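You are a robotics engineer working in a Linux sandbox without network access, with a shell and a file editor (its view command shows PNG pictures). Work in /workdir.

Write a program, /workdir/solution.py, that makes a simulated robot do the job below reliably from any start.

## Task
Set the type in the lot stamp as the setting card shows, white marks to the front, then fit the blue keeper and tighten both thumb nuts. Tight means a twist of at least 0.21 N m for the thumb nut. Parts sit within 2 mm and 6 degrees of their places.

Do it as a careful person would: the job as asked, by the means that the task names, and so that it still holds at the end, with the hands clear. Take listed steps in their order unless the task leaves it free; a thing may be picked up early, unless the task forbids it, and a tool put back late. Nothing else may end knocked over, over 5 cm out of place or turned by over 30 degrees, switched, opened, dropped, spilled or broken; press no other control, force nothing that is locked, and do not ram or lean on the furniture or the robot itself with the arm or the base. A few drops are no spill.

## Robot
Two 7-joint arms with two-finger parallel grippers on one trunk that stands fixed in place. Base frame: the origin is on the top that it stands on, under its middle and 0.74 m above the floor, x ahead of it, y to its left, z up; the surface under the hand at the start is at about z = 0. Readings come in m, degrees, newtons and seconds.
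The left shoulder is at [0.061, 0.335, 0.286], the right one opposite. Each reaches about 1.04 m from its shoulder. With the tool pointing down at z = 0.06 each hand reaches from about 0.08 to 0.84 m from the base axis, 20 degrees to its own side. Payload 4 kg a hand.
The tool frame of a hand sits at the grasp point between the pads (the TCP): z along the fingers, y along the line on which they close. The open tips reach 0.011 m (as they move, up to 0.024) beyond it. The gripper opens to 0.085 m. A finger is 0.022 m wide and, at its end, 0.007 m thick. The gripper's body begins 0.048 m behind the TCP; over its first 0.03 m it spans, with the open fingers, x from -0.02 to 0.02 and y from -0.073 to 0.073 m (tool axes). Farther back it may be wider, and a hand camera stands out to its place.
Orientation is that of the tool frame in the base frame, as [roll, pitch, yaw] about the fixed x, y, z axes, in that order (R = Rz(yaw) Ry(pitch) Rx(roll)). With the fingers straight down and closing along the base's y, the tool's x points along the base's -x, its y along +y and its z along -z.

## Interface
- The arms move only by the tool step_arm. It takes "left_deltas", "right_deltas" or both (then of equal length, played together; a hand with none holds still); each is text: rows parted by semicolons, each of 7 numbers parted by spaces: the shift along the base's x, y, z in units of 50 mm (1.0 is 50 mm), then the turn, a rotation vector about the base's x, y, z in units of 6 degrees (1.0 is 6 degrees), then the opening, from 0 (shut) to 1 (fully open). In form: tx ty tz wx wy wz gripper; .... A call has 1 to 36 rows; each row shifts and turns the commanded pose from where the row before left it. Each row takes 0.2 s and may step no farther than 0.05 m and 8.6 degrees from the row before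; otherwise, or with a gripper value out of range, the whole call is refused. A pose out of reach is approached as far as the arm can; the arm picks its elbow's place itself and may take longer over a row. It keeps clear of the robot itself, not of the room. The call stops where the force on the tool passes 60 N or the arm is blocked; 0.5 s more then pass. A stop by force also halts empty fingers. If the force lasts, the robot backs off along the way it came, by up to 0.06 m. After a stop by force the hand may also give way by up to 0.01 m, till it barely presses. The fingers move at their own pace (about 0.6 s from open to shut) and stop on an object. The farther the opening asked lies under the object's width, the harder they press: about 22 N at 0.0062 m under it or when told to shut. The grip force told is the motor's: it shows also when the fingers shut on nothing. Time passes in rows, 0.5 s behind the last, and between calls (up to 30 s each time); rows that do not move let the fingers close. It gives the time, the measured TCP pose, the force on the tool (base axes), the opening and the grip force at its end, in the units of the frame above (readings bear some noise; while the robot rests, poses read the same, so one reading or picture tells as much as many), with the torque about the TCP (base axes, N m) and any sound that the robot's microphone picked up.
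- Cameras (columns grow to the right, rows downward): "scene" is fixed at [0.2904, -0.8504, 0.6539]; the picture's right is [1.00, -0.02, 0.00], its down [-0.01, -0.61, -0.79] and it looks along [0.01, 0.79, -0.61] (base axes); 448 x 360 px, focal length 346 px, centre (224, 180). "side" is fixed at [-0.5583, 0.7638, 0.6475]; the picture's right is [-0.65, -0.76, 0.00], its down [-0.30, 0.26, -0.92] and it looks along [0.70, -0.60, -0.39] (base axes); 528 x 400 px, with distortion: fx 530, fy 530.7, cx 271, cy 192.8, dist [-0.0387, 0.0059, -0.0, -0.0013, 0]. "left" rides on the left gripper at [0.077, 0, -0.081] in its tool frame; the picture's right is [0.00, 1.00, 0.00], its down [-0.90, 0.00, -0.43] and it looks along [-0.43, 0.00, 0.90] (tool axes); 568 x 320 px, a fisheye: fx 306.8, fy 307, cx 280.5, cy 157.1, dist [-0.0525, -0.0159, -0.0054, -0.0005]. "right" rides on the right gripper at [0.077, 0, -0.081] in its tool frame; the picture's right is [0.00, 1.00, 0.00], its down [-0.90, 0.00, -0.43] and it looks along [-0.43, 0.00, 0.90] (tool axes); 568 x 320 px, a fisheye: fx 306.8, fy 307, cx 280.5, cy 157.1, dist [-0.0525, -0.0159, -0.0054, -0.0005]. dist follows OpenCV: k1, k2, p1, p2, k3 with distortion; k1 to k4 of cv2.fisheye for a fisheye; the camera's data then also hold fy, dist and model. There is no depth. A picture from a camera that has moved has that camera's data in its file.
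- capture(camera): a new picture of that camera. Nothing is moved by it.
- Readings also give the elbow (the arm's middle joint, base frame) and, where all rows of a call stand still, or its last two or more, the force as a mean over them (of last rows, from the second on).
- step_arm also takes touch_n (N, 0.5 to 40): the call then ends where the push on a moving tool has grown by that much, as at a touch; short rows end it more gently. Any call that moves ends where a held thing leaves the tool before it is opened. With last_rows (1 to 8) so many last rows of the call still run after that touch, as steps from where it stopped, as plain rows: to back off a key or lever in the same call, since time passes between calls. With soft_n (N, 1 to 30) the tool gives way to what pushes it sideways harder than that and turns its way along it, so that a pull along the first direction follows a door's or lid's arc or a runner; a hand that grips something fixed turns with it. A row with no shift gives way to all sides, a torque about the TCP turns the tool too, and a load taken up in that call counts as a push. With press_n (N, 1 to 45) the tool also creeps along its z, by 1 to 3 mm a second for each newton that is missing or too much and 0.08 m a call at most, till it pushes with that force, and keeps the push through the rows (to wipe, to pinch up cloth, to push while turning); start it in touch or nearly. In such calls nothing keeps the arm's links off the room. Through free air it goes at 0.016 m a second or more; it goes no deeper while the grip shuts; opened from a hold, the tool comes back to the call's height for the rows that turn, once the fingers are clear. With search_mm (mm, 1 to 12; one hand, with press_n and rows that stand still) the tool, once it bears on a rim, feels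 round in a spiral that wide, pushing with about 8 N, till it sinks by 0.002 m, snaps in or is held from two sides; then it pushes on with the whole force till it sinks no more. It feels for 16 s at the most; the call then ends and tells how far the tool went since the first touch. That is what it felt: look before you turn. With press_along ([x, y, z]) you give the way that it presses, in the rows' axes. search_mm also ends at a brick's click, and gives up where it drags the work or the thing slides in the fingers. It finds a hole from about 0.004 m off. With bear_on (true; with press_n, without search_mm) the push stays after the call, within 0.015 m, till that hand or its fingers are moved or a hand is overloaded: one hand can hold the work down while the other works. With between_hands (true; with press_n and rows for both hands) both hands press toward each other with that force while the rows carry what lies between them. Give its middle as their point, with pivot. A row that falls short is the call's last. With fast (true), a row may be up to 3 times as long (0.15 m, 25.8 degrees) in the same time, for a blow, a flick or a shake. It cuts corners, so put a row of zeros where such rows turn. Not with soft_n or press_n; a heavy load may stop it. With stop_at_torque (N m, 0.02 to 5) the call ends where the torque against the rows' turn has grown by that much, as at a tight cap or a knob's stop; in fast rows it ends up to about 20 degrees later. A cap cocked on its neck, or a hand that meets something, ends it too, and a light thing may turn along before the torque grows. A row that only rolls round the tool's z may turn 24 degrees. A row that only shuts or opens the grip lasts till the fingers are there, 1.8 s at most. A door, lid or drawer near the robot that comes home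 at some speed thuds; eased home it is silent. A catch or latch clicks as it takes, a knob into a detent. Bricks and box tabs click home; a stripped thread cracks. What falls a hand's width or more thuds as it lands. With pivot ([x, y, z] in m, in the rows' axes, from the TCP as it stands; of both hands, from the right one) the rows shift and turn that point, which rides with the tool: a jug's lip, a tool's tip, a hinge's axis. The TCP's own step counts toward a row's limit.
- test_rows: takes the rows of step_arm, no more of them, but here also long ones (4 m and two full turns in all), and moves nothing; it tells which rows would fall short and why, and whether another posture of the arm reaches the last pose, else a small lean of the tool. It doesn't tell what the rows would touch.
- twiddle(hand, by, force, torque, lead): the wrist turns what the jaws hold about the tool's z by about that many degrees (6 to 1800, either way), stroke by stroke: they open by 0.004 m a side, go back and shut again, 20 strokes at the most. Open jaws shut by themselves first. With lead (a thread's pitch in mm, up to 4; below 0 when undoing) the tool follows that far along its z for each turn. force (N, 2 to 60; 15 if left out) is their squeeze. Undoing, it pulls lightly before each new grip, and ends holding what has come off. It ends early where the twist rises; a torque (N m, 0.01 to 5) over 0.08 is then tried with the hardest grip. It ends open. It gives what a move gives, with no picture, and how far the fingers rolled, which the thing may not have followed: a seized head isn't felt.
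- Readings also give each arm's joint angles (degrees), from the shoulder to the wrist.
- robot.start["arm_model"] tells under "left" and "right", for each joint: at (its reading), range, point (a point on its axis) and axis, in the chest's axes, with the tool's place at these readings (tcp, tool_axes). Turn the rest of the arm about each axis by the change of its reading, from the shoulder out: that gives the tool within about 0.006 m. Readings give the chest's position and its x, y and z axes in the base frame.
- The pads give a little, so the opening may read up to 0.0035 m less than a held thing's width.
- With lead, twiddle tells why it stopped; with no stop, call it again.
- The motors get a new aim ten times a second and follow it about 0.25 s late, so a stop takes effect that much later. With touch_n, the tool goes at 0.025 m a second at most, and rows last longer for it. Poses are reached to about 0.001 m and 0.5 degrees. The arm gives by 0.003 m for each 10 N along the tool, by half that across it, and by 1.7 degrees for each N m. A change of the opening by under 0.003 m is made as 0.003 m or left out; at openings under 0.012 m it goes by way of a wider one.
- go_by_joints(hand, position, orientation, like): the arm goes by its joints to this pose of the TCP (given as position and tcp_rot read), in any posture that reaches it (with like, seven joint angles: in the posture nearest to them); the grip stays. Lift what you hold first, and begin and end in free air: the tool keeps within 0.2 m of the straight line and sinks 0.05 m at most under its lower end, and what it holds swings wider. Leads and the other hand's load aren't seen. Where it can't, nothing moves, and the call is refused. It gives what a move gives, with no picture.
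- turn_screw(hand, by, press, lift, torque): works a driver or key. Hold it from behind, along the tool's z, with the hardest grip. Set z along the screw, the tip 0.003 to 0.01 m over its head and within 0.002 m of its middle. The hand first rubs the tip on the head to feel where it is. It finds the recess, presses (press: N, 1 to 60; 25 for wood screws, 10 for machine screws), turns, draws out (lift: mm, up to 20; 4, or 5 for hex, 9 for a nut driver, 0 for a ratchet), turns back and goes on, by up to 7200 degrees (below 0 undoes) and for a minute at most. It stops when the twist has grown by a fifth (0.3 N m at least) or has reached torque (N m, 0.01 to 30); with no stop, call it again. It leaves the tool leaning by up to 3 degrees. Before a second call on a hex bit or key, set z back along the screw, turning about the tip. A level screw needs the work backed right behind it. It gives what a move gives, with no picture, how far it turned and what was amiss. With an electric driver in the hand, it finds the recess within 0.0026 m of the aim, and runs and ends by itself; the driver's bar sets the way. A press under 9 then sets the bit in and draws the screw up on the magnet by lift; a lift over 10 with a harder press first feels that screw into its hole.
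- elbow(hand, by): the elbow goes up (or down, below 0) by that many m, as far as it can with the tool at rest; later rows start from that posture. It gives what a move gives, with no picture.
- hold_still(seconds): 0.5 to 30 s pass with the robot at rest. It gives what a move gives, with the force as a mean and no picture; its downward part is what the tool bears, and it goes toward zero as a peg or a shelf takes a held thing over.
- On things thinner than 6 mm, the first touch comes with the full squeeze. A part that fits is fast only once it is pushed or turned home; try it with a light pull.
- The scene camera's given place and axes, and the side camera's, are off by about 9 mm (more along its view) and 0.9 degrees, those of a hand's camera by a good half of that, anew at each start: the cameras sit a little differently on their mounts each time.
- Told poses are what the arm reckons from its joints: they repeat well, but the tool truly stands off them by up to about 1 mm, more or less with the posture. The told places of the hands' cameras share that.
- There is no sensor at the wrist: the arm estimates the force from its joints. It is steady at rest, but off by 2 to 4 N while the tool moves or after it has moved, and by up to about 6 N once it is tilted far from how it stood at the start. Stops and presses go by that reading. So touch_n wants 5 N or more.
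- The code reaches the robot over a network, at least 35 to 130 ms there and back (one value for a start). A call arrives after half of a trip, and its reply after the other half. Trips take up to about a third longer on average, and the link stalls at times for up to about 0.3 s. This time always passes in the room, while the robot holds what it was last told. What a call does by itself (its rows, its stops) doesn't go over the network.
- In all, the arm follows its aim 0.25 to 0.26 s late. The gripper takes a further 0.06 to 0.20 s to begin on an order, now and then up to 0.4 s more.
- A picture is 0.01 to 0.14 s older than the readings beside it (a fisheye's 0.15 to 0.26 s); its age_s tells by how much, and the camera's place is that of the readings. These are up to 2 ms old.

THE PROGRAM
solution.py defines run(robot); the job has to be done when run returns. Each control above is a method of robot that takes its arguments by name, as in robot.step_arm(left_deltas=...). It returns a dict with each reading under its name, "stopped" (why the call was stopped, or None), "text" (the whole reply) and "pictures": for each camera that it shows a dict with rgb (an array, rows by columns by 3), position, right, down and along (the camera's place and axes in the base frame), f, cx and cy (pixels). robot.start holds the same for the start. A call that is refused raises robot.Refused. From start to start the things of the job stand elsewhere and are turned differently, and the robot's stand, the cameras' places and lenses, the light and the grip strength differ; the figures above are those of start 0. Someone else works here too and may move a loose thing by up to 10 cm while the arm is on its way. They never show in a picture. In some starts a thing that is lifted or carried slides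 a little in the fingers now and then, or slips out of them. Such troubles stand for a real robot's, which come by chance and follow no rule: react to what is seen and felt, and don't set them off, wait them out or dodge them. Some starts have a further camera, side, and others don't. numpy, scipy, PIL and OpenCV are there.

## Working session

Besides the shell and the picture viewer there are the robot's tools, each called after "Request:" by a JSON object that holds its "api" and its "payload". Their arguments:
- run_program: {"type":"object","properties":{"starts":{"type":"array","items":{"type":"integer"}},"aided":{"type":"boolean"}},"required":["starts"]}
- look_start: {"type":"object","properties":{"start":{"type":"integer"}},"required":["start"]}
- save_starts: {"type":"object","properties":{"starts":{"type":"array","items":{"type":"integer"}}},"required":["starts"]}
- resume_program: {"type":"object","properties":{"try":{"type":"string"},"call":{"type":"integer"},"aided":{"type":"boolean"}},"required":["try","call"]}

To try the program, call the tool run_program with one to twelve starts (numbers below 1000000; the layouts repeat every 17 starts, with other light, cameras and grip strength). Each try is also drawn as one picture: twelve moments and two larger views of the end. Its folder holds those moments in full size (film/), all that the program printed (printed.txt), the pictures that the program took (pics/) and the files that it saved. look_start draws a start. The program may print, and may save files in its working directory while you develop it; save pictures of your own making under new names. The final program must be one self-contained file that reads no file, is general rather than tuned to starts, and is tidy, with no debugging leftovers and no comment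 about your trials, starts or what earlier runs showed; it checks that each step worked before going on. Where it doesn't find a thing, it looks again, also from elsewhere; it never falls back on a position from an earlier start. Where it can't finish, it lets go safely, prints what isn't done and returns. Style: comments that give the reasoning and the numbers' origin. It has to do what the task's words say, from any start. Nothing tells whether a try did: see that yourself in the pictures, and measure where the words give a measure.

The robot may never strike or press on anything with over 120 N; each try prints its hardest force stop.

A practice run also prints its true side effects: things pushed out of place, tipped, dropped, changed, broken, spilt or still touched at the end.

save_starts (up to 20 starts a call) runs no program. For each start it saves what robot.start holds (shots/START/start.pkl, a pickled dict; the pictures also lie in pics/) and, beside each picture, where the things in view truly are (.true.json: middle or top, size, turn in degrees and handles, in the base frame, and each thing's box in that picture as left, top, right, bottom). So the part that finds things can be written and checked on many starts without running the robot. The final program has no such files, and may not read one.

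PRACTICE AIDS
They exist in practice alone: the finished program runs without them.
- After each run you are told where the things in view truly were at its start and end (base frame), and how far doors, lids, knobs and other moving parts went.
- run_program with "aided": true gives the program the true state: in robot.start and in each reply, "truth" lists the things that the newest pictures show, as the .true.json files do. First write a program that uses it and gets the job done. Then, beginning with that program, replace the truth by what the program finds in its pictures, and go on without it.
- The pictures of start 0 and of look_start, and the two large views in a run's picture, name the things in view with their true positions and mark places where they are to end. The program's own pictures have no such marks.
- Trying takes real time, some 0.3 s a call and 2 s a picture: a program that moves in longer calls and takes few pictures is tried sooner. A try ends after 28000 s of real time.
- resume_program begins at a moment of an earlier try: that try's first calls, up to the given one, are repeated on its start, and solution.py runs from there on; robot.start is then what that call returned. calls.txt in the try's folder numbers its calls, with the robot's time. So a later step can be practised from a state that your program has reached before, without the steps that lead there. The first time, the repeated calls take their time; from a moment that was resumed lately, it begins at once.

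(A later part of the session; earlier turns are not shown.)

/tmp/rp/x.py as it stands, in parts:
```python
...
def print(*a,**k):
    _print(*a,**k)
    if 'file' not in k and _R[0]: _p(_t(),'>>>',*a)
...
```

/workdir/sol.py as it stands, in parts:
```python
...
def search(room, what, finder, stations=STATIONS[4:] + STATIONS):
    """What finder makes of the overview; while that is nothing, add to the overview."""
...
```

Request:
{"api": "run_program", "payload": {"starts": [1701,1704,1710,1711,1712,1714,1716,1706,1700,1703,1708,1713]}}

```text
start 1701: the program ran to its end; ended at 4421 s after 2440 calls; force stops 0; side effects: none; picture: runs/062_start1701/film.png
truly, at the start (base frame, m): letter p type middle [0.355, -0.238, 0.027], turned -90.0 degrees; figure seven type middle [0.355, 0.404, 0.027], turned -90.0 degrees; brass spacer middle [0.273, -0.47, 0.017], turned 72.0 degrees; figure two type middle [0.245, 0.362, 0.027], turned -90.0 degrees; figure five type middle [0.245, 0.236, 0.027], turned -90.0 degrees; figure four type middle [0.245, 0.278, 0.027], turned -90.0 degrees; figure three type middle [0.245, 0.32, 0.027], turned -90.0 degrees; brass spacer middle [0.163, -0.267, 0.017], turned -57.0 degrees; letter g type middle [0.355, 0.278, 0.027], turned -90.0 degrees; letter r type middle [0.355, -0.28, 0.027], turned -90.0 degrees; letter k type middle [0.355, -0.196, 0.027], turned -90.0 degrees; figure one type middle [0.245, 0.404, 0.027], turned -90.0 degrees; keeper plate middle [0.142, 0.067, 0.004], turned 72.0 degrees; thumb nut middle [0.183, -0.113, 0.008], turned -79.0 degrees; thumb nut middle [0.231, -0.308, 0.008], turned 155.0 degrees; setting card middle [0.555, -0.096, 0.133], turned -91.0 degrees
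truly, at the end (base frame, m): letter p type middle [0.325, -0.074, 0.039], turned -90.0 degrees; figure seven type middle [0.325, -0.056, 0.039], turned -90.0 degrees; brass spacer middle [0.325, -0.04, 0.037], turned -90.0 degrees; figure two type middle [0.325, -0.023, 0.039], turned -89.0 degrees; figure five type middle [0.325, -0.005, 0.039], turned -90.0 degrees; figure four type middle [0.325, 0.012, 0.039], turned -90.0 degrees; figure three type middle [0.325, 0.029, 0.039], turned -90.0 degrees; brass spacer middle [0.325, 0.046, 0.037], turned -90.0 degrees; letter g type middle [0.325, 0.063, 0.039], turned -90.0 degrees; letter r type middle [0.325, 0.079, 0.039], turned -90.0 degrees; letter k type middle [0.325, 0.096, 0.039], turned -90.0 degrees; figure one type middle [0.325, 0.114, 0.039], turned -90.0 degrees; keeper plate middle [0.324, 0.02, 0.05], turned -90.0 degrees; thumb nut middle [0.325, 0.142, 0.062], turned -17.0 degrees; thumb nut middle [0.325, -0.102, 0.062], turned 41.0 degrees; type chase middle [0.325, 0.02, 0.033], turned -90.0 degrees
Trying again for the left thumb nut: the thumb nut is not in its place.
Trying again for the left thumb nut: the thumb nut is not in its place.
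Trying again for the left thumb nut: the thumb nut is not in its place.
Trying again for the left thumb nut: the thumb nut is not in its place.
Trying again for the left thumb nut: the thumb nut is not in its place.
Trying again for the left thumb nut: the thumb nut is not in its place.
Trying again for the left thumb nut: the thumb nut is not in its place.
Trying again for the left thumb nut: the thumb nut is not in its place.
Trying again for the left thumb nut: the thumb nut is not in its place.
Trying again for the left thumb nut: the thumb nut is not in its place.
Trying again for the left thumb nut: the thumb nut is not in its place.
Trying again for the right thumb nut: the thumb nut is not in its place.
Trying again for the right thumb nut: the thumb nut is not in its place.
Trying again for the right thumb nut: the thumb nut is not in its place.
Trying again for the right thumb nut: the thumb nut is not in its place.
Trying again for the right thumb nut: the thumb nut is not in its place.
Trying again for the right thumb nut: the thumb nut is not in its place.
Trying again for the right thumb nut: the thumb nut is not in its place.
Trying again for the right thumb nut: the thumb nut is not in its place.
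Trying again for the right thumb nut: the thumb nut is not in its place.
Trying again for the right thumb nut: the thumb nut is not in its place.
Trying again for the right thumb nut: the thumb nut is not in its place.
The stamp is set, the keeper is on and both nuts are tight.

start 1704: the program ran to its end; ended at 1368 s after 573 calls; force stops 0; side effects: none; picture: runs/062_start1704/film.png
truly, at the start (base frame, m): letter p type middle [0.355, -0.238, 0.027], turned -90.0 degrees; figure seven type middle [0.355, 0.404, 0.027], turned -90.0 degrees; brass spacer middle [0.204, -0.197, 0.017], turned 75.0 degrees; figure two type middle [0.245, 0.362, 0.027], turned -90.0 degrees; figure five type middle [0.245, 0.236, 0.027], turned -90.0 degrees; figure four type middle [0.245, 0.278, 0.027], turned -90.0 degrees; figure three type middle [0.245, 0.32, 0.027], turned -90.0 degrees; brass spacer middle [0.202, -0.316, 0.017], turned 81.0 degrees; letter g type middle [0.355, 0.278, 0.027], turned -90.0 degrees; letter r type middle [0.355, -0.28, 0.027], turned -90.0 degrees; letter k type middle [0.355, -0.196, 0.027], turned -90.0 degrees; figure one type middle [0.245, 0.404, 0.027], turned -90.0 degrees; keeper plate middle [0.127, -0.087, 0.004], turned 100.0 degrees; thumb nut middle [0.26, -0.137, 0.008], turned -98.0 degrees; thumb nut middle [0.267, -0.26, 0.008], turned 0.0 degrees; setting card middle [0.526, 0.008, 0.133], turned -92.0 degrees
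truly, at the end (base frame, m): letter p type middle [0.325, -0.073, 0.039], turned -90.0 degrees; figure seven type middle [0.325, -0.056, 0.039], turned -90.0 degrees; brass spacer middle [0.325, 0.046, 0.037], turned -90.0 degrees; figure two type middle [0.325, -0.022, 0.039], turned -91.0 degrees; figure five type middle [0.325, -0.005, 0.039], turned -90.0 degrees; figure four type middle [0.325, 0.012, 0.039], turned -90.0 degrees; figure three type middle [0.325, 0.029, 0.039], turned -90.0 degrees; brass spacer middle [0.325, -0.039, 0.037], turned -90.0 degrees; letter g type middle [0.325, 0.063, 0.039], turned -90.0 degrees; letter r type middle [0.325, 0.08, 0.039], turned -90.0 degrees; letter k type middle [0.325, 0.097, 0.039], turned -90.0 degrees; figure one type middle [0.325, 0.114, 0.039], turned -90.0 degrees; keeper plate middle [0.325, 0.021, 0.05], turned 90.0 degrees; thumb nut middle [0.325, -0.102, 0.062], turned 149.0 degrees; thumb nut middle [0.325, 0.142, 0.062], turned -116.0 degrees; type chase middle [0.325, 0.02, 0.033], turned -90.0 degrees
The stamp is set, the keeper is on and both nuts are tight.

start 1710: the program ran to its end; ended at 1462 s after 625 calls; force stops 0; side effects: none; picture: runs/062_start1710/film.png
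truly, at the start (base frame, m): letter p type middle [0.224, -0.066, 0.027], turned -135.0 degrees; figure seven type middle [0.678, 0.388, 0.027], turned -135.0 degrees; brass spacer middle [0.09, -0.063, 0.017], turned -131.0 degrees; figure two type middle [0.571, 0.436, 0.027], turned -135.0 degrees; figure five type middle [0.482, 0.347, 0.027], turned -135.0 degrees; figure four type middle [0.511, 0.377, 0.027], turned -135.0 degrees; figure three type middle [0.541, 0.406, 0.027], turned -135.0 degrees; brass spacer middle [0.12, -0.08, 0.01], turned 40.0 degrees; letter g type middle [0.589, 0.299, 0.027], turned -135.0 degrees; letter r type middle [0.194, -0.096, 0.027], turned -135.0 degrees; letter k type middle [0.254, -0.036, 0.027], turned -135.0 degrees; figure one type middle [0.6, 0.466, 0.027], turned -135.0 degrees; keeper plate middle [0.268, 0.386, 0.004], turned 9.0 degrees; thumb nut middle [0.211, 0.074, 0.008], turned -155.0 degrees; thumb nut middle [0.123, 0.069, 0.008], turned 55.0 degrees; setting card middle [0.49, -0.034, 0.133], turned -131.0 degrees
truly, at the end (base frame, m): letter p type middle [0.319, 0.072, 0.039], turned -135.0 degrees; figure seven type middle [0.331, 0.084, 0.039], turned -135.0 degrees; brass spacer middle [0.403, 0.156, 0.037], turned -135.0 degrees; figure two type middle [0.355, 0.108, 0.039], turned -135.0 degrees; figure five type middle [0.367, 0.12, 0.039], turned -135.0 degrees; figure four type middle [0.379, 0.132, 0.039], turned -135.0 degrees; figure three type middle [0.391, 0.144, 0.039], turned -136.0 degrees; brass spacer middle [0.344, 0.096, 0.037], turned 45.0 degrees; letter g type middle [0.415, 0.168, 0.039], turned -135.0 degrees; letter r type middle [0.427, 0.18, 0.039], turned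 -135.0 degrees; letter k type middle [0.439, 0.192, 0.039], turned -135.0 degrees; figure one type middle [0.451, 0.204, 0.039], turned -135.0 degrees; keeper plate middle [0.385, 0.138, 0.05], turned -135.0 degrees; thumb nut middle [0.299, 0.052, 0.062], turned 52.0 degrees; thumb nut middle [0.472, 0.224, 0.062], turned -109.0 degrees; type chase middle [0.385, 0.138, 0.033], turned -135.0 degrees
The stamp is set, the keeper is on and both nuts are tight.

start 1711: the program ran to its end; ended at 2295 s after 1016 calls; force stops 0; side effects: none; picture: runs/062_start1711/film.png
truly, at the start (base frame, m): letter p type middle [0.405, -0.388, 0.027], turned -90.0 degrees; figure seven type middle [0.405, 0.254, 0.027], turned -90.0 degrees; brass spacer middle [0.264, -0.25, 0.014], turned -168.0 degrees; figure two type middle [0.295, 0.212, 0.027], turned -90.0 degrees; figure five type middle [0.295, 0.086, 0.027], turned -90.0 degrees; figure four type middle [0.295, 0.128, 0.027], turned -90.0 degrees; figure three type middle [0.295, 0.17, 0.027], turned -90.0 degrees; brass spacer middle [0.455, -0.308, 0.017], turned -28.0 degrees; letter g type middle [0.405, 0.128, 0.027], turned -90.0 degrees; letter r type middle [0.405, -0.43, 0.027], turned -90.0 degrees; letter k type middle [0.405, -0.346, 0.027], turned -90.0 degrees; figure one type middle [0.295, 0.254, 0.027], turned -90.0 degrees; keeper plate middle [0.257, -0.187, 0.004], turned -78.0 degrees; thumb nut middle [0.171, -0.243, 0.008], turned -98.0 degrees; thumb nut middle [0.207, -0.43, 0.008], turned -86.0 degrees; setting card middle [0.589, -0.101, 0.133], turned -92.0 degrees
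truly, at the end (base frame, m): letter p type middle [0.375, -0.223, 0.039], turned -90.0 degrees; figure seven type middle [0.375, -0.207, 0.039], turned -90.0 degrees; brass spacer middle [0.375, -0.105, 0.037], turned 90.0 degrees; figure two type middle [0.375, -0.172, 0.039], turned -90.0 degrees; figure five type middle [0.375, -0.156, 0.039], turned -90.0 degrees; figure four type middle [0.375, -0.138, 0.039], turned -90.0 degrees; figure three type middle [0.375, -0.122, 0.039], turned -90.0 degrees; brass spacer middle [0.375, -0.189, 0.037], turned 90.0 degrees; letter g type middle [0.375, -0.087, 0.039], turned -90.0 degrees; letter r type middle [0.375, -0.07, 0.039], turned -90.0 degrees; letter k type middle [0.375, -0.053, 0.039], turned -90.0 degrees; figure one type middle [0.375, -0.037, 0.039], turned -90.0 degrees; keeper plate middle [0.375, -0.129, 0.05], turned 90.0 degrees; thumb nut middle [0.375, -0.008, 0.062], turned 145.0 degrees; thumb nut middle [0.375, -0.252, 0.062], turned 104.0 degrees; type chase middle [0.375, -0.13, 0.033], turned -90.0 degrees
Trying again for pocket 5: the spacer has slipped out of the fingers.
Trying again for pocket 5: the spacer has slipped out of the fingers.
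Trying again for pocket 6: the piece of type has slipped out of the fingers.
Trying again for the keeper: the keeper has slipped out of the fingers.
Trying again for the right thumb nut: the thumb nut has slipped out of the fingers.
The stamp is set, the keeper is on and both nuts are tight.

start 1712: the program ran to its end; ended at 1628 s after 705 calls; force stops 0; side effects: none; picture: runs/062_start1712/film.png
truly, at the start (base frame, m): letter p type middle [0.355, -0.388, 0.027], turned -90.0 degrees; figure seven type middle [0.355, 0.254, 0.027], turned -90.0 degrees; brass spacer middle [0.448, -0.362, 0.017], turned -30.0 degrees; figure two type middle [0.245, 0.212, 0.027], turned -90.0 degrees; figure five type middle [0.245, 0.086, 0.027], turned -90.0 degrees; figure four type middle [0.245, 0.128, 0.027], turned -90.0 degrees; figure three type middle [0.245, 0.17, 0.027], turned -90.0 degrees; brass spacer middle [0.289, -0.546, 0.017], turned 105.0 degrees; letter g type middle [0.355, 0.128, 0.027], turned -90.0 degrees; letter r type middle [0.355, -0.43, 0.027], turned -90.0 degrees; letter k type middle [0.355, -0.346, 0.027], turned -90.0 degrees; figure one type middle [0.245, 0.254, 0.027], turned -90.0 degrees; keeper plate middle [0.165, -0.11, 0.004], turned -71.0 degrees; thumb nut middle [0.141, -0.287, 0.008], turned -118.0 degrees; thumb nut middle [0.217, -0.463, 0.008], turned -82.0 degrees; letter j type middle [0.355, 0.086, 0.027], turned -90.0 degrees
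truly, at the end (base frame, m): letter p type middle [0.325, -0.223, 0.039], turned -90.0 degrees; figure seven type middle [0.325, -0.207, 0.039], turned -90.0 degrees; brass spacer middle [0.325, -0.104, 0.037], turned 90.0 degrees; figure two type middle [0.325, -0.172, 0.039], turned -90.0 degrees; figure five type middle [0.325, -0.155, 0.039], turned -90.0 degrees; figure four type middle [0.325, -0.138, 0.039], turned -90.0 degrees; figure three type middle [0.325, -0.121, 0.039], turned -91.0 degrees; brass spacer middle [0.325, -0.19, 0.037], turned 90.0 degrees; letter g type middle [0.325, -0.087, 0.039], turned -90.0 degrees; letter r type middle [0.325, -0.07, 0.039], turned -90.0 degrees; letter k type middle [0.325, -0.053, 0.039], turned -90.0 degrees; figure one type middle [0.325, -0.036, 0.039], turned -90.0 degrees; keeper plate middle [0.325, -0.129, 0.05], turned 90.0 degrees; thumb nut middle [0.325, -0.008, 0.062], turned 130.0 degrees; thumb nut middle [0.325, -0.252, 0.062], turned 169.0 degrees; type chase middle [0.325, -0.13, 0.033], turned -90.0 degrees
Trying again for pocket 9: the piece of type has slipped out of the fingers.
Trying again for pocket 11: the piece of type has slipped out of the fingers.
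The stamp is set, the keeper is on and both nuts are tight.

start 1714: the program ran to its end; ended at 1252 s after 547 calls; force stops 0; side effects: none; picture: runs/062_start1714/film.png
truly, at the start (base frame, m): letter p type middle [0.405, -0.288, 0.027], turned -90.0 degrees; figure seven type middle [0.405, 0.354, 0.027], turned -90.0 degrees; brass spacer middle [0.237, -0.438, 0.017], turned -35.0 degrees; figure two type middle [0.295, 0.312, 0.027], turned -90.0 degrees; figure five type middle [0.295, 0.186, 0.027], turned -90.0 degrees; figure four type middle [0.295, 0.228, 0.027], turned -90.0 degrees; figure three type middle [0.295, 0.27, 0.027], turned -90.0 degrees; brass spacer middle [0.282, -0.07, 0.017], turned -8.0 degrees; letter g type middle [0.405, 0.228, 0.027], turned -90.0 degrees; letter r type middle [0.405, -0.33, 0.027], turned -90.0 degrees; letter k type middle [0.405, -0.246, 0.027], turned -90.0 degrees; figure one type middle [0.295, 0.354, 0.027], turned -90.0 degrees; keeper plate middle [0.186, 0.062, 0.004], turned -81.0 degrees; thumb nut middle [0.295, -0.182, 0.008], turned 19.0 degrees; thumb nut middle [0.16, -0.265, 0.008], turned -158.0 degrees; type chase middle [0.375, -0.03, 0.033], turned -90.0 degrees
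truly, at the end (base frame, m): letter p type middle [0.375, -0.124, 0.039], turned -90.0 degrees; figure seven type middle [0.375, -0.107, 0.039], turned -91.0 degrees; brass spacer middle [0.375, -0.089, 0.037], turned -90.0 degrees; figure two type middle [0.375, -0.073, 0.039], turned -90.0 degrees; figure five type middle [0.375, -0.056, 0.039], turned -90.0 degrees; figure four type middle [0.375, -0.039, 0.039], turned -90.0 degrees; figure three type middle [0.375, -0.021, 0.039], turned -89.0 degrees; brass spacer middle [0.375, -0.005, 0.037], turned 90.0 degrees; letter g type middle [0.375, 0.012, 0.039], turned -90.0 degrees; letter r type middle [0.375, 0.029, 0.039], turned -90.0 degrees; letter k type middle [0.375, 0.047, 0.039], turned -90.0 degrees; figure one type middle [0.375, 0.063, 0.039], turned -90.0 degrees; keeper plate middle [0.374, -0.03, 0.05], turned 90.0 degrees; thumb nut middle [0.375, -0.152, 0.062], turned -93.0 degrees; thumb nut middle [0.375, 0.092, 0.062], turned 82.0 degrees; type chase middle [0.375, -0.03, 0.033], turned -90.0 degrees
The stamp is set, the keeper is on and both nuts are tight.

start 1716: the program ran to its end; ended at 1392 s after 575 calls; force stops 0; side effects: none; picture: runs/062_start1716/film.png
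truly, at the start (base frame, m): letter p type middle [0.405, -0.388, 0.027], turned -90.0 degrees; figure seven type middle [0.405, 0.254, 0.027], turned -90.0 degrees; brass spacer middle [0.218, -0.386, 0.017], turned 57.0 degrees; figure two type middle [0.295, 0.212, 0.027], turned -90.0 degrees; figure five type middle [0.295, 0.086, 0.027], turned -90.0 degrees; figure four type middle [0.295, 0.128, 0.027], turned -90.0 degrees; figure three type middle [0.295, 0.17, 0.027], turned -90.0 degrees; brass spacer middle [0.435, -0.223, 0.017], turned 155.0 degrees; letter g type middle [0.405, 0.128, 0.027], turned -90.0 degrees; letter r type middle [0.405, -0.43, 0.027], turned -90.0 degrees; letter k type middle [0.405, -0.346, 0.027], turned -90.0 degrees; figure one type middle [0.295, 0.254, 0.027], turned -90.0 degrees; keeper plate middle [0.128, 0.069, 0.004], turned 102.0 degrees; thumb nut middle [0.305, -0.27, 0.008], turned -57.0 degrees; thumb nut middle [0.293, -0.474, 0.008], turned -123.0 degrees; setting card middle [0.597, -0.196, 0.133], turned -88.0 degrees
truly, at the end (base frame, m): letter p type middle [0.375, -0.223, 0.039], turned -90.0 degrees; figure seven type middle [0.375, -0.206, 0.039], turned -90.0 degrees; brass spacer middle [0.375, -0.189, 0.037], turned -90.0 degrees; figure two type middle [0.375, -0.172, 0.039], turned -90.0 degrees; figure five type middle [0.375, -0.155, 0.039], turned -89.0 degrees; figure four type middle [0.375, -0.139, 0.039], turned -89.0 degrees; figure three type middle [0.375, -0.121, 0.039], turned -90.0 degrees; brass spacer middle [0.375, -0.104, 0.037], turned -91.0 degrees; letter g type middle [0.375, -0.087, 0.039], turned -90.0 degrees; letter r type middle [0.375, -0.07, 0.039], turned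 -90.0 degrees; letter k type middle [0.375, -0.053, 0.039], turned -90.0 degrees; figure one type middle [0.375, -0.036, 0.039], turned -90.0 degrees; keeper plate middle [0.375, -0.129, 0.05], turned -90.0 degrees; thumb nut middle [0.375, -0.008, 0.062], turned -166.0 degrees; thumb nut middle [0.375, -0.252, 0.062], turned 119.0 degrees; type chase middle [0.375, -0.13, 0.033], turned -90.0 degrees
The stamp is set, the keeper is on and both nuts are tight.

start 1706: the program ran to its end; ended at 1619 s after 725 calls; force stops 0; side effects: none; picture: runs/062_start1706/film.png
truly, at the start (base frame, m): letter p type middle [0.405, -0.338, 0.027], turned -90.0 degrees; figure seven type middle [0.405, 0.304, 0.027], turned -90.0 degrees; brass spacer middle [0.482, -0.084, 0.017], turned -50.0 degrees; figure two type middle [0.295, 0.262, 0.027], turned -90.0 degrees; figure five type middle [0.295, 0.136, 0.027], turned -90.0 degrees; figure four type middle [0.295, 0.178, 0.027], turned -90.0 degrees; figure three type middle [0.295, 0.22, 0.027], turned -90.0 degrees; brass spacer middle [0.354, -0.323, 0.017], turned 102.0 degrees; letter g type middle [0.405, 0.178, 0.027], turned -90.0 degrees; letter r type middle [0.405, -0.38, 0.027], turned -90.0 degrees; letter k type middle [0.405, -0.296, 0.027], turned -90.0 degrees; figure one type middle [0.295, 0.304, 0.027], turned -90.0 degrees; keeper plate middle [0.246, -0.075, 0.004], turned -67.0 degrees; thumb nut middle [0.227, -0.248, 0.008], turned -115.0 degrees; thumb nut middle [0.215, -0.355, 0.008], turned -67.0 degrees; letter j type middle [0.405, 0.136, 0.027], turned -90.0 degrees
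truly, at the end (base frame, m): letter p type middle [0.375, -0.173, 0.039], turned -90.0 degrees; figure seven type middle [0.375, -0.156, 0.039], turned -90.0 degrees; brass spacer middle [0.375, -0.139, 0.037], turned 89.0 degrees; figure two type middle [0.375, -0.122, 0.039], turned -90.0 degrees; figure five type middle [0.375, -0.105, 0.039], turned -90.0 degrees; figure four type middle [0.375, -0.088, 0.039], turned -91.0 degrees; figure three type middle [0.375, -0.071, 0.039], turned -90.0 degrees; brass spacer middle [0.375, -0.054, 0.037], turned -90.0 degrees; letter g type middle [0.375, -0.037, 0.039], turned -90.0 degrees; letter r type middle [0.375, -0.02, 0.039], turned -90.0 degrees; letter k type middle [0.375, -0.003, 0.039], turned -91.0 degrees; figure one type middle [0.375, 0.014, 0.039], turned -90.0 degrees; keeper plate middle [0.375, -0.079, 0.05], turned 90.0 degrees; thumb nut middle [0.375, 0.042, 0.062], turned 126.0 degrees; thumb nut middle [0.375, -0.202, 0.062], turned 172.0 degrees; type chase middle [0.375, -0.08, 0.033], turned -90.0 degrees
Trying again for pocket 1: the piece of type has slipped out of the fingers.
Trying again for pocket 7: the piece of type has slipped out of the fingers.
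The stamp is set, the keeper is on and both nuts are tight.

start 1700: the program ran to its end; ended at 1298 s after 562 calls; force stops 0; side effects: none; picture: runs/062_start1700/film.png
truly, at the start (base frame, m): letter p type middle [0.405, -0.288, 0.027], turned -90.0 degrees; figure seven type middle [0.405, 0.354, 0.027], turned -90.0 degrees; brass spacer middle [0.363, -0.493, 0.017], turned 179.0 degrees; figure two type middle [0.295, 0.312, 0.027], turned -90.0 degrees; figure five type middle [0.295, 0.186, 0.027], turned -90.0 degrees; figure four type middle [0.295, 0.228, 0.027], turned -90.0 degrees; figure three type middle [0.295, 0.27, 0.027], turned -90.0 degrees; brass spacer middle [0.261, -0.003, 0.017], turned 4.0 degrees; letter g type middle [0.405, 0.228, 0.027], turned -90.0 degrees; letter r type middle [0.405, -0.33, 0.027], turned -90.0 degrees; letter k type middle [0.405, -0.246, 0.027], turned -90.0 degrees; figure one type middle [0.295, 0.354, 0.027], turned -90.0 degrees; keeper plate middle [0.19, -0.144, 0.004], turned 82.0 degrees; thumb nut middle [0.281, -0.24, 0.008], turned -113.0 degrees; thumb nut middle [0.285, -0.316, 0.008], turned -78.0 degrees; letter j type middle [0.405, 0.186, 0.027], turned -90.0 degrees
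truly, at the end (base frame, m): letter p type middle [0.375, -0.123, 0.039], turned -90.0 degrees; figure seven type middle [0.375, -0.106, 0.039], turned -90.0 degrees; brass spacer middle [0.375, -0.089, 0.037], turned 90.0 degrees; figure two type middle [0.375, -0.072, 0.039], turned -89.0 degrees; figure five type middle [0.375, -0.055, 0.039], turned -90.0 degrees; figure four type middle [0.375, -0.038, 0.039], turned -90.0 degrees; figure three type middle [0.375, -0.021, 0.039], turned -90.0 degrees; brass spacer middle [0.375, -0.004, 0.037], turned 89.0 degrees; letter g type middle [0.375, 0.013, 0.039], turned -91.0 degrees; letter r type middle [0.375, 0.03, 0.039], turned -90.0 degrees; letter k type middle [0.375, 0.047, 0.039], turned -90.0 degrees; figure one type middle [0.375, 0.064, 0.039], turned -90.0 degrees; keeper plate middle [0.375, -0.029, 0.05], turned -90.0 degrees; thumb nut middle [0.375, -0.152, 0.062], turned 139.0 degrees; thumb nut middle [0.375, 0.092, 0.062], turned 170.0 degrees; type chase middle [0.375, -0.03, 0.033], turned -90.0 degrees
The stamp is set, the keeper is on and both nuts are tight.

start 1703: the program ran to its end; ended at 1209 s after 539 calls; force stops 0; side effects: none; picture: runs/062_start1703/film.png
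truly, at the start (base frame, m): letter p type middle [0.405, -0.288, 0.027], turned -90.0 degrees; figure seven type middle [0.405, 0.354, 0.027], turned -90.0 degrees; brass spacer middle [0.286, -0.148, 0.017], turned -107.0 degrees; figure two type middle [0.295, 0.312, 0.027], turned -90.0 degrees; figure five type middle [0.295, 0.186, 0.027], turned -90.0 degrees; figure four type middle [0.295, 0.228, 0.027], turned -90.0 degrees; figure three type middle [0.295, 0.27, 0.027], turned -90.0 degrees; brass spacer middle [0.226, -0.161, 0.017], turned 90.0 degrees; letter g type middle [0.405, 0.228, 0.027], turned -90.0 degrees; letter r type middle [0.405, -0.33, 0.027], turned -90.0 degrees; letter k type middle [0.405, -0.246, 0.027], turned -90.0 degrees; figure one type middle [0.295, 0.354, 0.027], turned -90.0 degrees; keeper plate middle [0.184, 0.002, 0.004], turned -67.0 degrees; thumb nut middle [0.351, -0.272, 0.008], turned -85.0 degrees; thumb nut middle [0.337, -0.379, 0.008], turned -39.0 degrees; letter j type middle [0.405, 0.186, 0.027], turned -90.0 degrees
truly, at the end (base frame, m): letter p type middle [0.375, -0.124, 0.039], turned -90.0 degrees; figure seven type middle [0.375, -0.106, 0.039], turned -90.0 degrees; brass spacer middle [0.375, -0.089, 0.037], turned -90.0 degrees; figure two type middle [0.375, -0.072, 0.039], turned -90.0 degrees; figure five type middle [0.375, -0.055, 0.039], turned -90.0 degrees; figure four type middle [0.375, -0.038, 0.039], turned -90.0 degrees; figure three type middle [0.375, -0.022, 0.039], turned -89.0 degrees; brass spacer middle [0.375, -0.004, 0.037], turned -90.0 degrees; letter g type middle [0.375, 0.013, 0.039], turned -90.0 degrees; letter r type middle [0.375, 0.03, 0.039], turned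 -90.0 degrees; letter k type middle [0.375, 0.047, 0.039], turned -89.0 degrees; figure one type middle [0.375, 0.064, 0.039], turned -90.0 degrees; keeper plate middle [0.375, -0.031, 0.05], turned 90.0 degrees; thumb nut middle [0.375, 0.092, 0.062], turned 163.0 degrees; thumb nut middle [0.375, -0.152, 0.062], turned -154.0 degrees; type chase middle [0.375, -0.03, 0.033], turned -90.0 degrees
The stamp is set, the keeper is on and both nuts are tight.

start 1708: the program ran to its end; ended at 1306 s after 554 calls; force stops 0; side effects: none; picture: runs/062_start1708/film.png
truly, at the start (base frame, m): letter p type middle [0.405, -0.288, 0.027], turned -90.0 degrees; figure seven type middle [0.405, 0.354, 0.027], turned -90.0 degrees; brass spacer middle [0.534, -0.437, 0.017], turned -90.0 degrees; figure two type middle [0.295, 0.312, 0.027], turned -90.0 degrees; figure five type middle [0.295, 0.186, 0.027], turned -90.0 degrees; figure four type middle [0.295, 0.228, 0.027], turned -90.0 degrees; figure three type middle [0.295, 0.27, 0.027], turned -90.0 degrees; brass spacer middle [0.368, -0.213, 0.017], turned 92.0 degrees; letter g type middle [0.405, 0.228, 0.027], turned -90.0 degrees; letter r type middle [0.405, -0.33, 0.027], turned -90.0 degrees; letter k type middle [0.405, -0.246, 0.027], turned -90.0 degrees; figure one type middle [0.295, 0.354, 0.027], turned -90.0 degrees; keeper plate middle [0.24, -0.065, 0.004], turned -98.0 degrees; thumb nut middle [0.311, -0.262, 0.008], turned -87.0 degrees; thumb nut middle [0.242, -0.276, 0.008], turned -39.0 degrees; letter j type middle [0.405, 0.186, 0.027], turned -90.0 degrees
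truly, at the end (base frame, m): letter p type middle [0.375, -0.124, 0.039], turned -91.0 degrees; figure seven type middle [0.375, -0.107, 0.039], turned -90.0 degrees; brass spacer middle [0.375, -0.089, 0.037], turned -90.0 degrees; figure two type middle [0.375, -0.073, 0.039], turned -90.0 degrees; figure five type middle [0.375, -0.055, 0.039], turned -90.0 degrees; figure four type middle [0.375, -0.039, 0.039], turned -90.0 degrees; figure three type middle [0.375, -0.022, 0.039], turned -90.0 degrees; brass spacer middle [0.375, -0.005, 0.037], turned -90.0 degrees; letter g type middle [0.375, 0.013, 0.039], turned -89.0 degrees; letter r type middle [0.375, 0.029, 0.039], turned -91.0 degrees; letter k type middle [0.375, 0.046, 0.039], turned -90.0 degrees; figure one type middle [0.375, 0.063, 0.039], turned -90.0 degrees; keeper plate middle [0.375, -0.03, 0.05], turned 90.0 degrees; thumb nut middle [0.375, 0.092, 0.062], turned 159.0 degrees; thumb nut middle [0.375, -0.152, 0.062], turned 176.0 degrees; type chase middle [0.375, -0.03, 0.033], turned -90.0 degrees
The stamp is set, the keeper is on and both nuts are tight.

start 1713: the program ran to its end; ended at 1227 s after 542 calls; force stops 0; side effects: none; picture: runs/062_start1713/film.png
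truly, at the start (base frame, m): letter p type middle [0.405, -0.388, 0.027], turned -90.0 degrees; figure seven type middle [0.405, 0.254, 0.027], turned -90.0 degrees; brass spacer middle [0.568, -0.451, 0.017], turned 98.0 degrees; figure two type middle [0.295, 0.212, 0.027], turned -90.0 degrees; figure five type middle [0.295, 0.086, 0.027], turned -90.0 degrees; figure four type middle [0.295, 0.128, 0.027], turned -90.0 degrees; figure three type middle [0.295, 0.17, 0.027], turned -90.0 degrees; brass spacer middle [0.494, -0.364, 0.017], turned -160.0 degrees; letter g type middle [0.405, 0.128, 0.027], turned -90.0 degrees; letter r type middle [0.405, -0.43, 0.027], turned -90.0 degrees; letter k type middle [0.405, -0.346, 0.027], turned -90.0 degrees; figure one type middle [0.295, 0.254, 0.027], turned -90.0 degrees; keeper plate middle [0.164, -0.148, 0.004], turned -46.0 degrees; thumb nut middle [0.28, -0.293, 0.008], turned -86.0 degrees; thumb nut middle [0.323, -0.485, 0.008], turned 126.0 degrees; setting card middle [0.596, -0.081, 0.133], turned -100.0 degrees
truly, at the end (base frame, m): letter p type middle [0.375, -0.223, 0.039], turned -90.0 degrees; figure seven type middle [0.375, -0.206, 0.039], turned -89.0 degrees; brass spacer middle [0.375, -0.19, 0.037], turned 90.0 degrees; figure two type middle [0.375, -0.172, 0.039], turned -90.0 degrees; figure five type middle [0.374, -0.156, 0.039], turned -90.0 degrees; figure four type middle [0.375, -0.138, 0.039], turned -91.0 degrees; figure three type middle [0.375, -0.122, 0.039], turned -90.0 degrees; brass spacer middle [0.374, -0.105, 0.037], turned -90.0 degrees; letter g type middle [0.375, -0.087, 0.039], turned -90.0 degrees; letter r type middle [0.375, -0.07, 0.039], turned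 -90.0 degrees; letter k type middle [0.374, -0.053, 0.039], turned -90.0 degrees; figure one type middle [0.374, -0.036, 0.039], turned -90.0 degrees; keeper plate middle [0.375, -0.13, 0.05], turned 90.0 degrees; thumb nut middle [0.375, -0.008, 0.062], turned 161.0 degrees; thumb nut middle [0.375, -0.252, 0.062], turned 8.0 degrees; type chase middle [0.375, -0.13, 0.033], turned -90.0 degrees
The stamp is set, the keeper is on and both nuts are tight.
```

```bash
cd /workdir; cp solution.py final_062.py; ls runs/062_start1701; ls runs/062_start1701/pics | grep png | sort -n | awk -F_ '$1>470 && $1<760' | tr '\n' ' '; grep -n twiddle runs/062_start1701/calls.txt | head -30 | tr '\n' ';'; cat runs/062_start1701/printed.txt | head -5
```

```text
calls.txt
film
film.png
pics
printed.txt
solution.py
478_right.png 482_right.png 489_right.png 492_right.png 497_right.png 501_right.png 506_right.png 513_right.png 516_right.png 521_right.png 526_right.png 530_right.png 535_right.png 539_right.png 546_right.png 549_right.png 554_right.png 563_left.png 569_left.png 573_left.png 577_left.png 582_left.png 586_left.png 590_left.png 595_left.png 605_left.png 652_right.png 656_right.png 660_right.png 666_right.png 674_left.png 679_left.png 683_left.png 687_left.png 691_left.png 695_left.png 699_left.png 703_left.png 710_left.png 751_right.png 755_right.png 759_right.png 1615:1615 2700.5 s twiddle;1619:1619 2774.2 s twiddle;1623:1623 2828.4 s twiddle;1627:1627 2842.2 s twiddle;1631:1631 2855.9 s twiddle;2416:2416 4258.7 s twiddle;2420:2420 4333.0 s twiddle;2424:2424 4386.6 s twiddle;2428:2428 4400.4 s twiddle;2432:2432 4413.9 s twiddle;Trying again for the left thumb nut: the thumb nut is not in its place.
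Trying again for the left thumb nut: the thumb nut is not in its place.
Trying again for the left thumb nut: the thumb nut is not in its place.
Trying again for the left thumb nut: the thumb nut is not in its place.
Trying again for the left thumb nut: the thumb nut is not in its place.
```

```bash
cd /workdir; python3 - <<'E'
import cv2,numpy as np
ns='563_left 569_left 573_left 577_left 582_left 586_left 590_left 595_left 605_left 652_right 656_right 660_right'.split()
ims=[]
for n in ns:
    im=cv2.imread('runs/062_start1701/pics/%s.png'%n)[::-1,::-1].copy(); cv2.putText(im,n,(5,20),0,.6,(0,0,255),2); ims.append(im)
cv2.imwrite('m.png',np.vstack([np.hstack(ims[i:i+3]) for i in range(0,12,3)]))
E
sed -n 554,665p runs/062_start1701/calls.txt | awk '{printf "%s:%s ",$1,$4}'
```

```text
554:capture 555:elbow 556:elbow 557:test_rows 558:test_rows 559:test_rows 560:test_rows 561:test_rows 562:elbow 563:test_rows 564:step_arm 565:go_by_joints 566:test_rows 567:test_rows 568:test_rows 569:test_rows 570:test_rows 571:test_rows 572:step_arm 573:test_rows 574:test_rows 575:test_rows 576:test_rows 577:test_rows 578:step_arm 579:step_arm 580:test_rows 581:test_rows 582:test_rows 583:test_rows 584:elbow 585:test_rows 586:test_rows 587:test_rows 588:test_rows 589:test_rows 590:step_arm 591:go_by_joints 592:test_rows 593:test_rows 594:test_rows 595:test_rows 596:test_rows 597:test_rows 598:step_arm 599:hold_still 600:capture 601:test_rows 602:step_arm 603:hold_still 604:capture 605:test_rows 606:step_arm 607:hold_still 608:capture 609:test_rows 610:step_arm 611:step_arm 612:step_arm 613:hold_still 614:capture 615:test_rows 616:step_arm 617:test_rows 618:step_arm 619:step_arm 620:hold_still 621:capture 622:step_arm 623:test_rows 624:step_arm 625:hold_still 626:capture 627:test_rows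 628:step_arm 629:hold_still 630:capture 631:test_rows 632:step_arm 633:hold_still 634:capture 635:test_rows 636:step_arm 637:hold_still 638:capture 639:test_rows 640:step_arm 641:hold_still 642:capture 643:test_rows 644:step_arm 645:hold_still 646:capture 647:test_rows 648:step_arm 649:hold_still 650:capture 651:test_rows 652:step_arm 653:test_rows 654:step_arm 655:hold_still 656:capture 657:elbow 658:test_rows 659:test_rows 660:test_rows 661:test_rows 662:test_rows 663:elbow 664:test_rows 665:step_arm 
```

View /workdir/m.png

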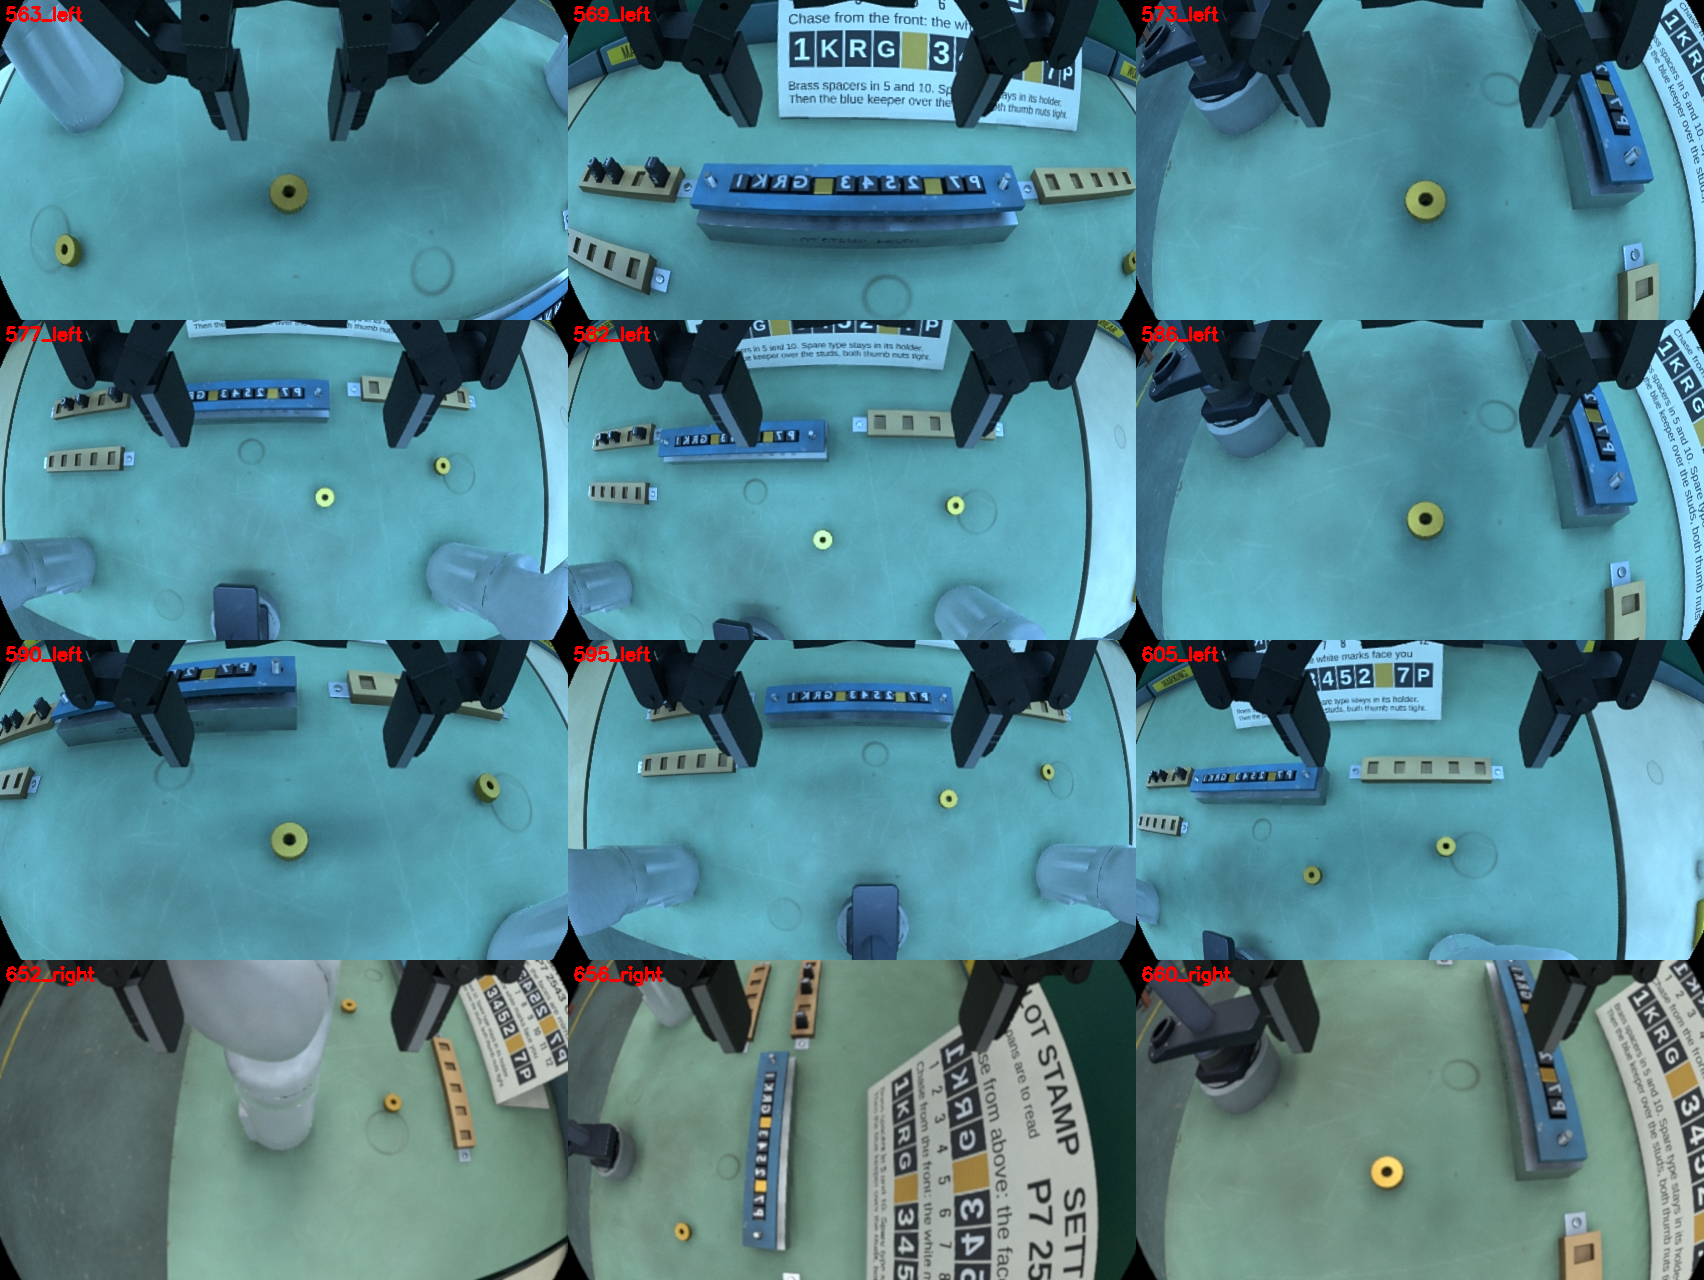

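```bash
cd /workdir; cat > t72.py <<'E'
import cv2,glob,numpy as np,re,os
def tints(f):
    rgb=cv2.imread(f)[...,::-1].astype(np.float32); r,g,b=cv2.split(np.log(cv2.GaussianBlur(rgb,(0,0),.8)+4)); return r-g+1j*(b-g),g
def old(t,g):
    m=(t.real<-.12)&(t.imag<-.02); m[:3]=0; yy,xx=np.mgrid[:320,:568]; m&=np.hypot(xx-280,yy-157)<290
    m=m&(g>np.percentile(g[m],80)-.5) if m.any() else m|True
    return np.median(t.real[m])+1j*np.median(t.imag[m]),m.mean()
def mode(t,g):
    k=g>np.log(50); H,x,y=np.histogram2d(t.real[k],t.imag[k],np.arange(-1,1,.01)); H=cv2.GaussianBlur(H,(0,0),2); i,j=np.unravel_index(H.argmax(),H.shape); return x[i]+.005+1j*(y[j]+.005)
if __name__=='__main__':
    for n in '000_left 563_left 569_left 573_left 577_left 586_left 590_left 595_left 605_left 000_right 652_right 656_right 660_right'.split():
        t,g=tints('runs/062_start1701/pics/%s.png'%n); print(n,np.round(old(t,g),2),np.round(mode(t,g),2))
    seen={}
    for d in sorted(glob.glob('runs/*_start*')+glob.glob('shots/*')):
        s=re.search(r'(\d+)$',d)[1]
        if os.path.exists(d+'/pics/000_left.png'): seen[s]=d
    R=[]
    for s,d in seen.items():
        for h in('left','right'):
            t,g=tints(d+'/pics/000_%s.png'%h); o,f=old(t,g); m=mode(t,g); R.append((m.real,m.imag,abs(o-m),f,s,h))
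    A=np.array([r[:4] for r in R]); print(len(R),np.percentile(A,(0,1,5,50,95,99,100),axis=0).round(2))
    for r in sorted(R,key=lambda r:-r[2])[:12]: print(np.round(r[:4],2),r[4:])
E
python3 t72.py; ls shots | wc -l; ls shots/0 | head
```

```text
000_left [-0.24-0.4j  0.02+0.j ] (-0.59+0.07j)
563_left [-0.14-0.47j  0.01+0.j  ] (-0.6+0.1j)
569_left [-0.18-0.1j  0.03+0.j ] (-0.6+0.09j)
573_left [-0.18-0.09j  0.01+0.j  ] (-0.59+0.1j)
577_left [-0.19-0.05j  0.02+0.j  ] (-0.58+0.1j)
586_left [-0.19-0.09j  0.02+0.j  ] (-0.59+0.1j)
590_left [-0.18-0.1j  0.02+0.j ] (-0.6+0.1j)
595_left [-0.18-0.06j  0.02+0.j  ] (-0.58+0.1j)
605_left [-0.19-0.07j  0.02+0.j  ] (-0.6+0.1j)
000_right [-0.25-0.12j  0.37+0.j  ] (-0.25-0.12j)
652_right [-0.25-0.1j  0.49+0.j ] (-0.24-0.1j)
656_right [-0.25-0.12j  0.39+0.j  ] (-0.24-0.11j)
660_right [-0.24-0.11j  0.6 +0.j  ] (-0.24-0.1j)
174 [[-0.59 -0.23  0.    0.02]
 [-0.33 -0.2   0.    0.14]
 [-0.3  -0.16  0.    0.23]
 [-0.23 -0.1   0.    0.39]
 [-0.01 -0.    0.23  0.53]
 [ 0.01  0.04  0.32  0.61]
 [ 0.03  0.07  0.58  0.63]]
[-0.59  0.07  0.58  0.02] ('1701', 'left')
[-0.08 -0.22  0.53  0.04] ('1716', 'left')
[-0.03 -0.01  0.24  0.34] ('57', 'left')
[-0.05  0.04  0.23  0.2 ] ('39', 'left')
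[-0.03 -0.01  0.23  0.28] ('11', 'left')
[ 0.01 -0.04  0.23  0.28] ('30', 'left')
[-0.03 -0.06  0.23  0.24] ('29', 'left')
[-0.   -0.02  0.23  0.25] ('62', 'left')
[-0.02  0.01  0.23  0.22] ('80', 'left')
[-0.03 -0.07  0.23  0.3 ] ('1711', 'left')
[-0.03 -0.    0.23  0.31] ('4', 'right')
[-0.02 -0.01  0.23  0.3 ] ('113', 'left')
17
pics
start.pkl
```

Request:
{"api": "save_starts", "payload": {"starts": [200003,210011,220019,230021,240031,250043,260047,270059,280061,290071,300073,310081,320093,330097,340103,350107,360109,370121,380129,390131]}}

```text
shots/200003: start.pkl, pics/000_scene.true.json, pics/000_right.true.json, pics/000_left.true.json, pics/000_side.true.json
shots/210011: start.pkl, pics/000_scene.true.json, pics/000_right.true.json, pics/000_left.true.json, pics/000_side.true.json
shots/220019: start.pkl, pics/000_scene.true.json, pics/000_right.true.json, pics/000_left.true.json, pics/000_side.true.json
shots/230021: start.pkl, pics/000_scene.true.json, pics/000_right.true.json, pics/000_left.true.json, pics/000_side.true.json
shots/240031: start.pkl, pics/000_scene.true.json, pics/000_right.true.json, pics/000_left.true.json, pics/000_side.true.json
shots/250043: start.pkl, pics/000_scene.true.json, pics/000_right.true.json, pics/000_left.true.json, pics/000_side.true.json
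shots/260047: start.pkl, pics/000_scene.true.json, pics/000_right.true.json, pics/000_left.true.json, pics/000_side.true.json
shots/270059: start.pkl, pics/000_scene.true.json, pics/000_right.true.json, pics/000_left.true.json, pics/000_side.true.json
shots/280061: start.pkl, pics/000_scene.true.json, pics/000_right.true.json, pics/000_left.true.json, pics/000_side.true.json
shots/290071: start.pkl, pics/000_scene.true.json, pics/000_right.true.json, pics/000_left.true.json, pics/000_side.true.json
shots/300073: start.pkl, pics/000_scene.true.json, pics/000_right.true.json, pics/000_left.true.json, pics/000_side.true.json
shots/310081: start.pkl, pics/000_scene.true.json, pics/000_right.true.json, pics/000_left.true.json, pics/000_side.true.json
shots/320093: start.pkl, pics/000_scene.true.json, pics/000_right.true.json, pics/000_left.true.json, pics/000_side.true.json
shots/330097: start.pkl, pics/000_scene.true.json, pics/000_right.true.json, pics/000_left.true.json, pics/000_side.true.json
shots/340103: start.pkl, pics/000_scene.true.json, pics/000_right.true.json, pics/000_left.true.json, pics/000_side.true.json
shots/350107: start.pkl, pics/000_scene.true.json, pics/000_right.true.json, pics/000_left.true.json, pics/000_side.true.json
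shots/360109: start.pkl, pics/000_scene.true.json, pics/000_right.true.json, pics/000_left.true.json, pics/000_side.true.json
shots/370121: start.pkl, pics/000_scene.true.json, pics/000_right.true.json, pics/000_left.true.json, pics/000_side.true.json
shots/380129: start.pkl, pics/000_scene.true.json, pics/000_right.true.json, pics/000_left.true.json, pics/000_side.true.json
shots/390131: start.pkl, pics/000_scene.true.json, pics/000_right.true.json, pics/000_left.true.json, pics/000_side.true.json
```

Request:
{"api": "save_starts", "payload": {"starts": [2001,2002,2003,2004,2005,2006,2007,2008,2009,2010,2011,2012,2013,2014,2015,2016,2017,2018,2019,2020]}}

```text
shots/2001: start.pkl, pics/000_scene.true.json, pics/000_right.true.json, pics/000_left.true.json, pics/000_side.true.json
shots/2002: start.pkl, pics/000_scene.true.json, pics/000_right.true.json, pics/000_left.true.json, pics/000_side.true.json
shots/2003: start.pkl, pics/000_scene.true.json, pics/000_right.true.json, pics/000_left.true.json, pics/000_side.true.json
shots/2004: start.pkl, pics/000_scene.true.json, pics/000_right.true.json, pics/000_left.true.json, pics/000_side.true.json
shots/2005: start.pkl, pics/000_scene.true.json, pics/000_right.true.json, pics/000_left.true.json, pics/000_side.true.json
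shots/2006: start.pkl, pics/000_scene.true.json, pics/000_right.true.json, pics/000_left.true.json, pics/000_side.true.json
shots/2007: start.pkl, pics/000_scene.true.json, pics/000_right.true.json, pics/000_left.true.json, pics/000_side.true.json
shots/2008: start.pkl, pics/000_scene.true.json, pics/000_right.true.json, pics/000_left.true.json, pics/000_side.true.json
shots/2009: start.pkl, pics/000_scene.true.json, pics/000_right.true.json, pics/000_left.true.json, pics/000_side.true.json
shots/2010: start.pkl, pics/000_scene.true.json, pics/000_right.true.json, pics/000_left.true.json, pics/000_side.true.json
shots/2011: start.pkl, pics/000_scene.true.json, pics/000_right.true.json, pics/000_left.true.json, pics/000_side.true.json
shots/2012: start.pkl, pics/000_scene.true.json, pics/000_right.true.json, pics/000_left.true.json, pics/000_side.true.json
shots/2013: start.pkl, pics/000_scene.true.json, pics/000_right.true.json, pics/000_left.true.json, pics/000_side.true.json
shots/2014: start.pkl, pics/000_scene.true.json, pics/000_right.true.json, pics/000_left.true.json, pics/000_side.true.json
shots/2015: start.pkl, pics/000_scene.true.json, pics/000_right.true.json, pics/000_left.true.json, pics/000_side.true.json
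shots/2016: start.pkl, pics/000_scene.true.json, pics/000_right.true.json, pics/000_left.true.json, pics/000_side.true.json
shots/2017: start.pkl, pics/000_scene.true.json, pics/000_right.true.json, pics/000_left.true.json, pics/000_side.true.json
shots/2018: start.pkl, pics/000_scene.true.json, pics/000_right.true.json, pics/000_left.true.json, pics/000_side.true.json
shots/2019: start.pkl, pics/000_scene.true.json, pics/000_right.true.json, pics/000_left.true.json, pics/000_side.true.json
shots/2020: start.pkl, pics/000_scene.true.json, pics/000_right.true.json, pics/000_left.true.json, pics/000_side.true.json
```

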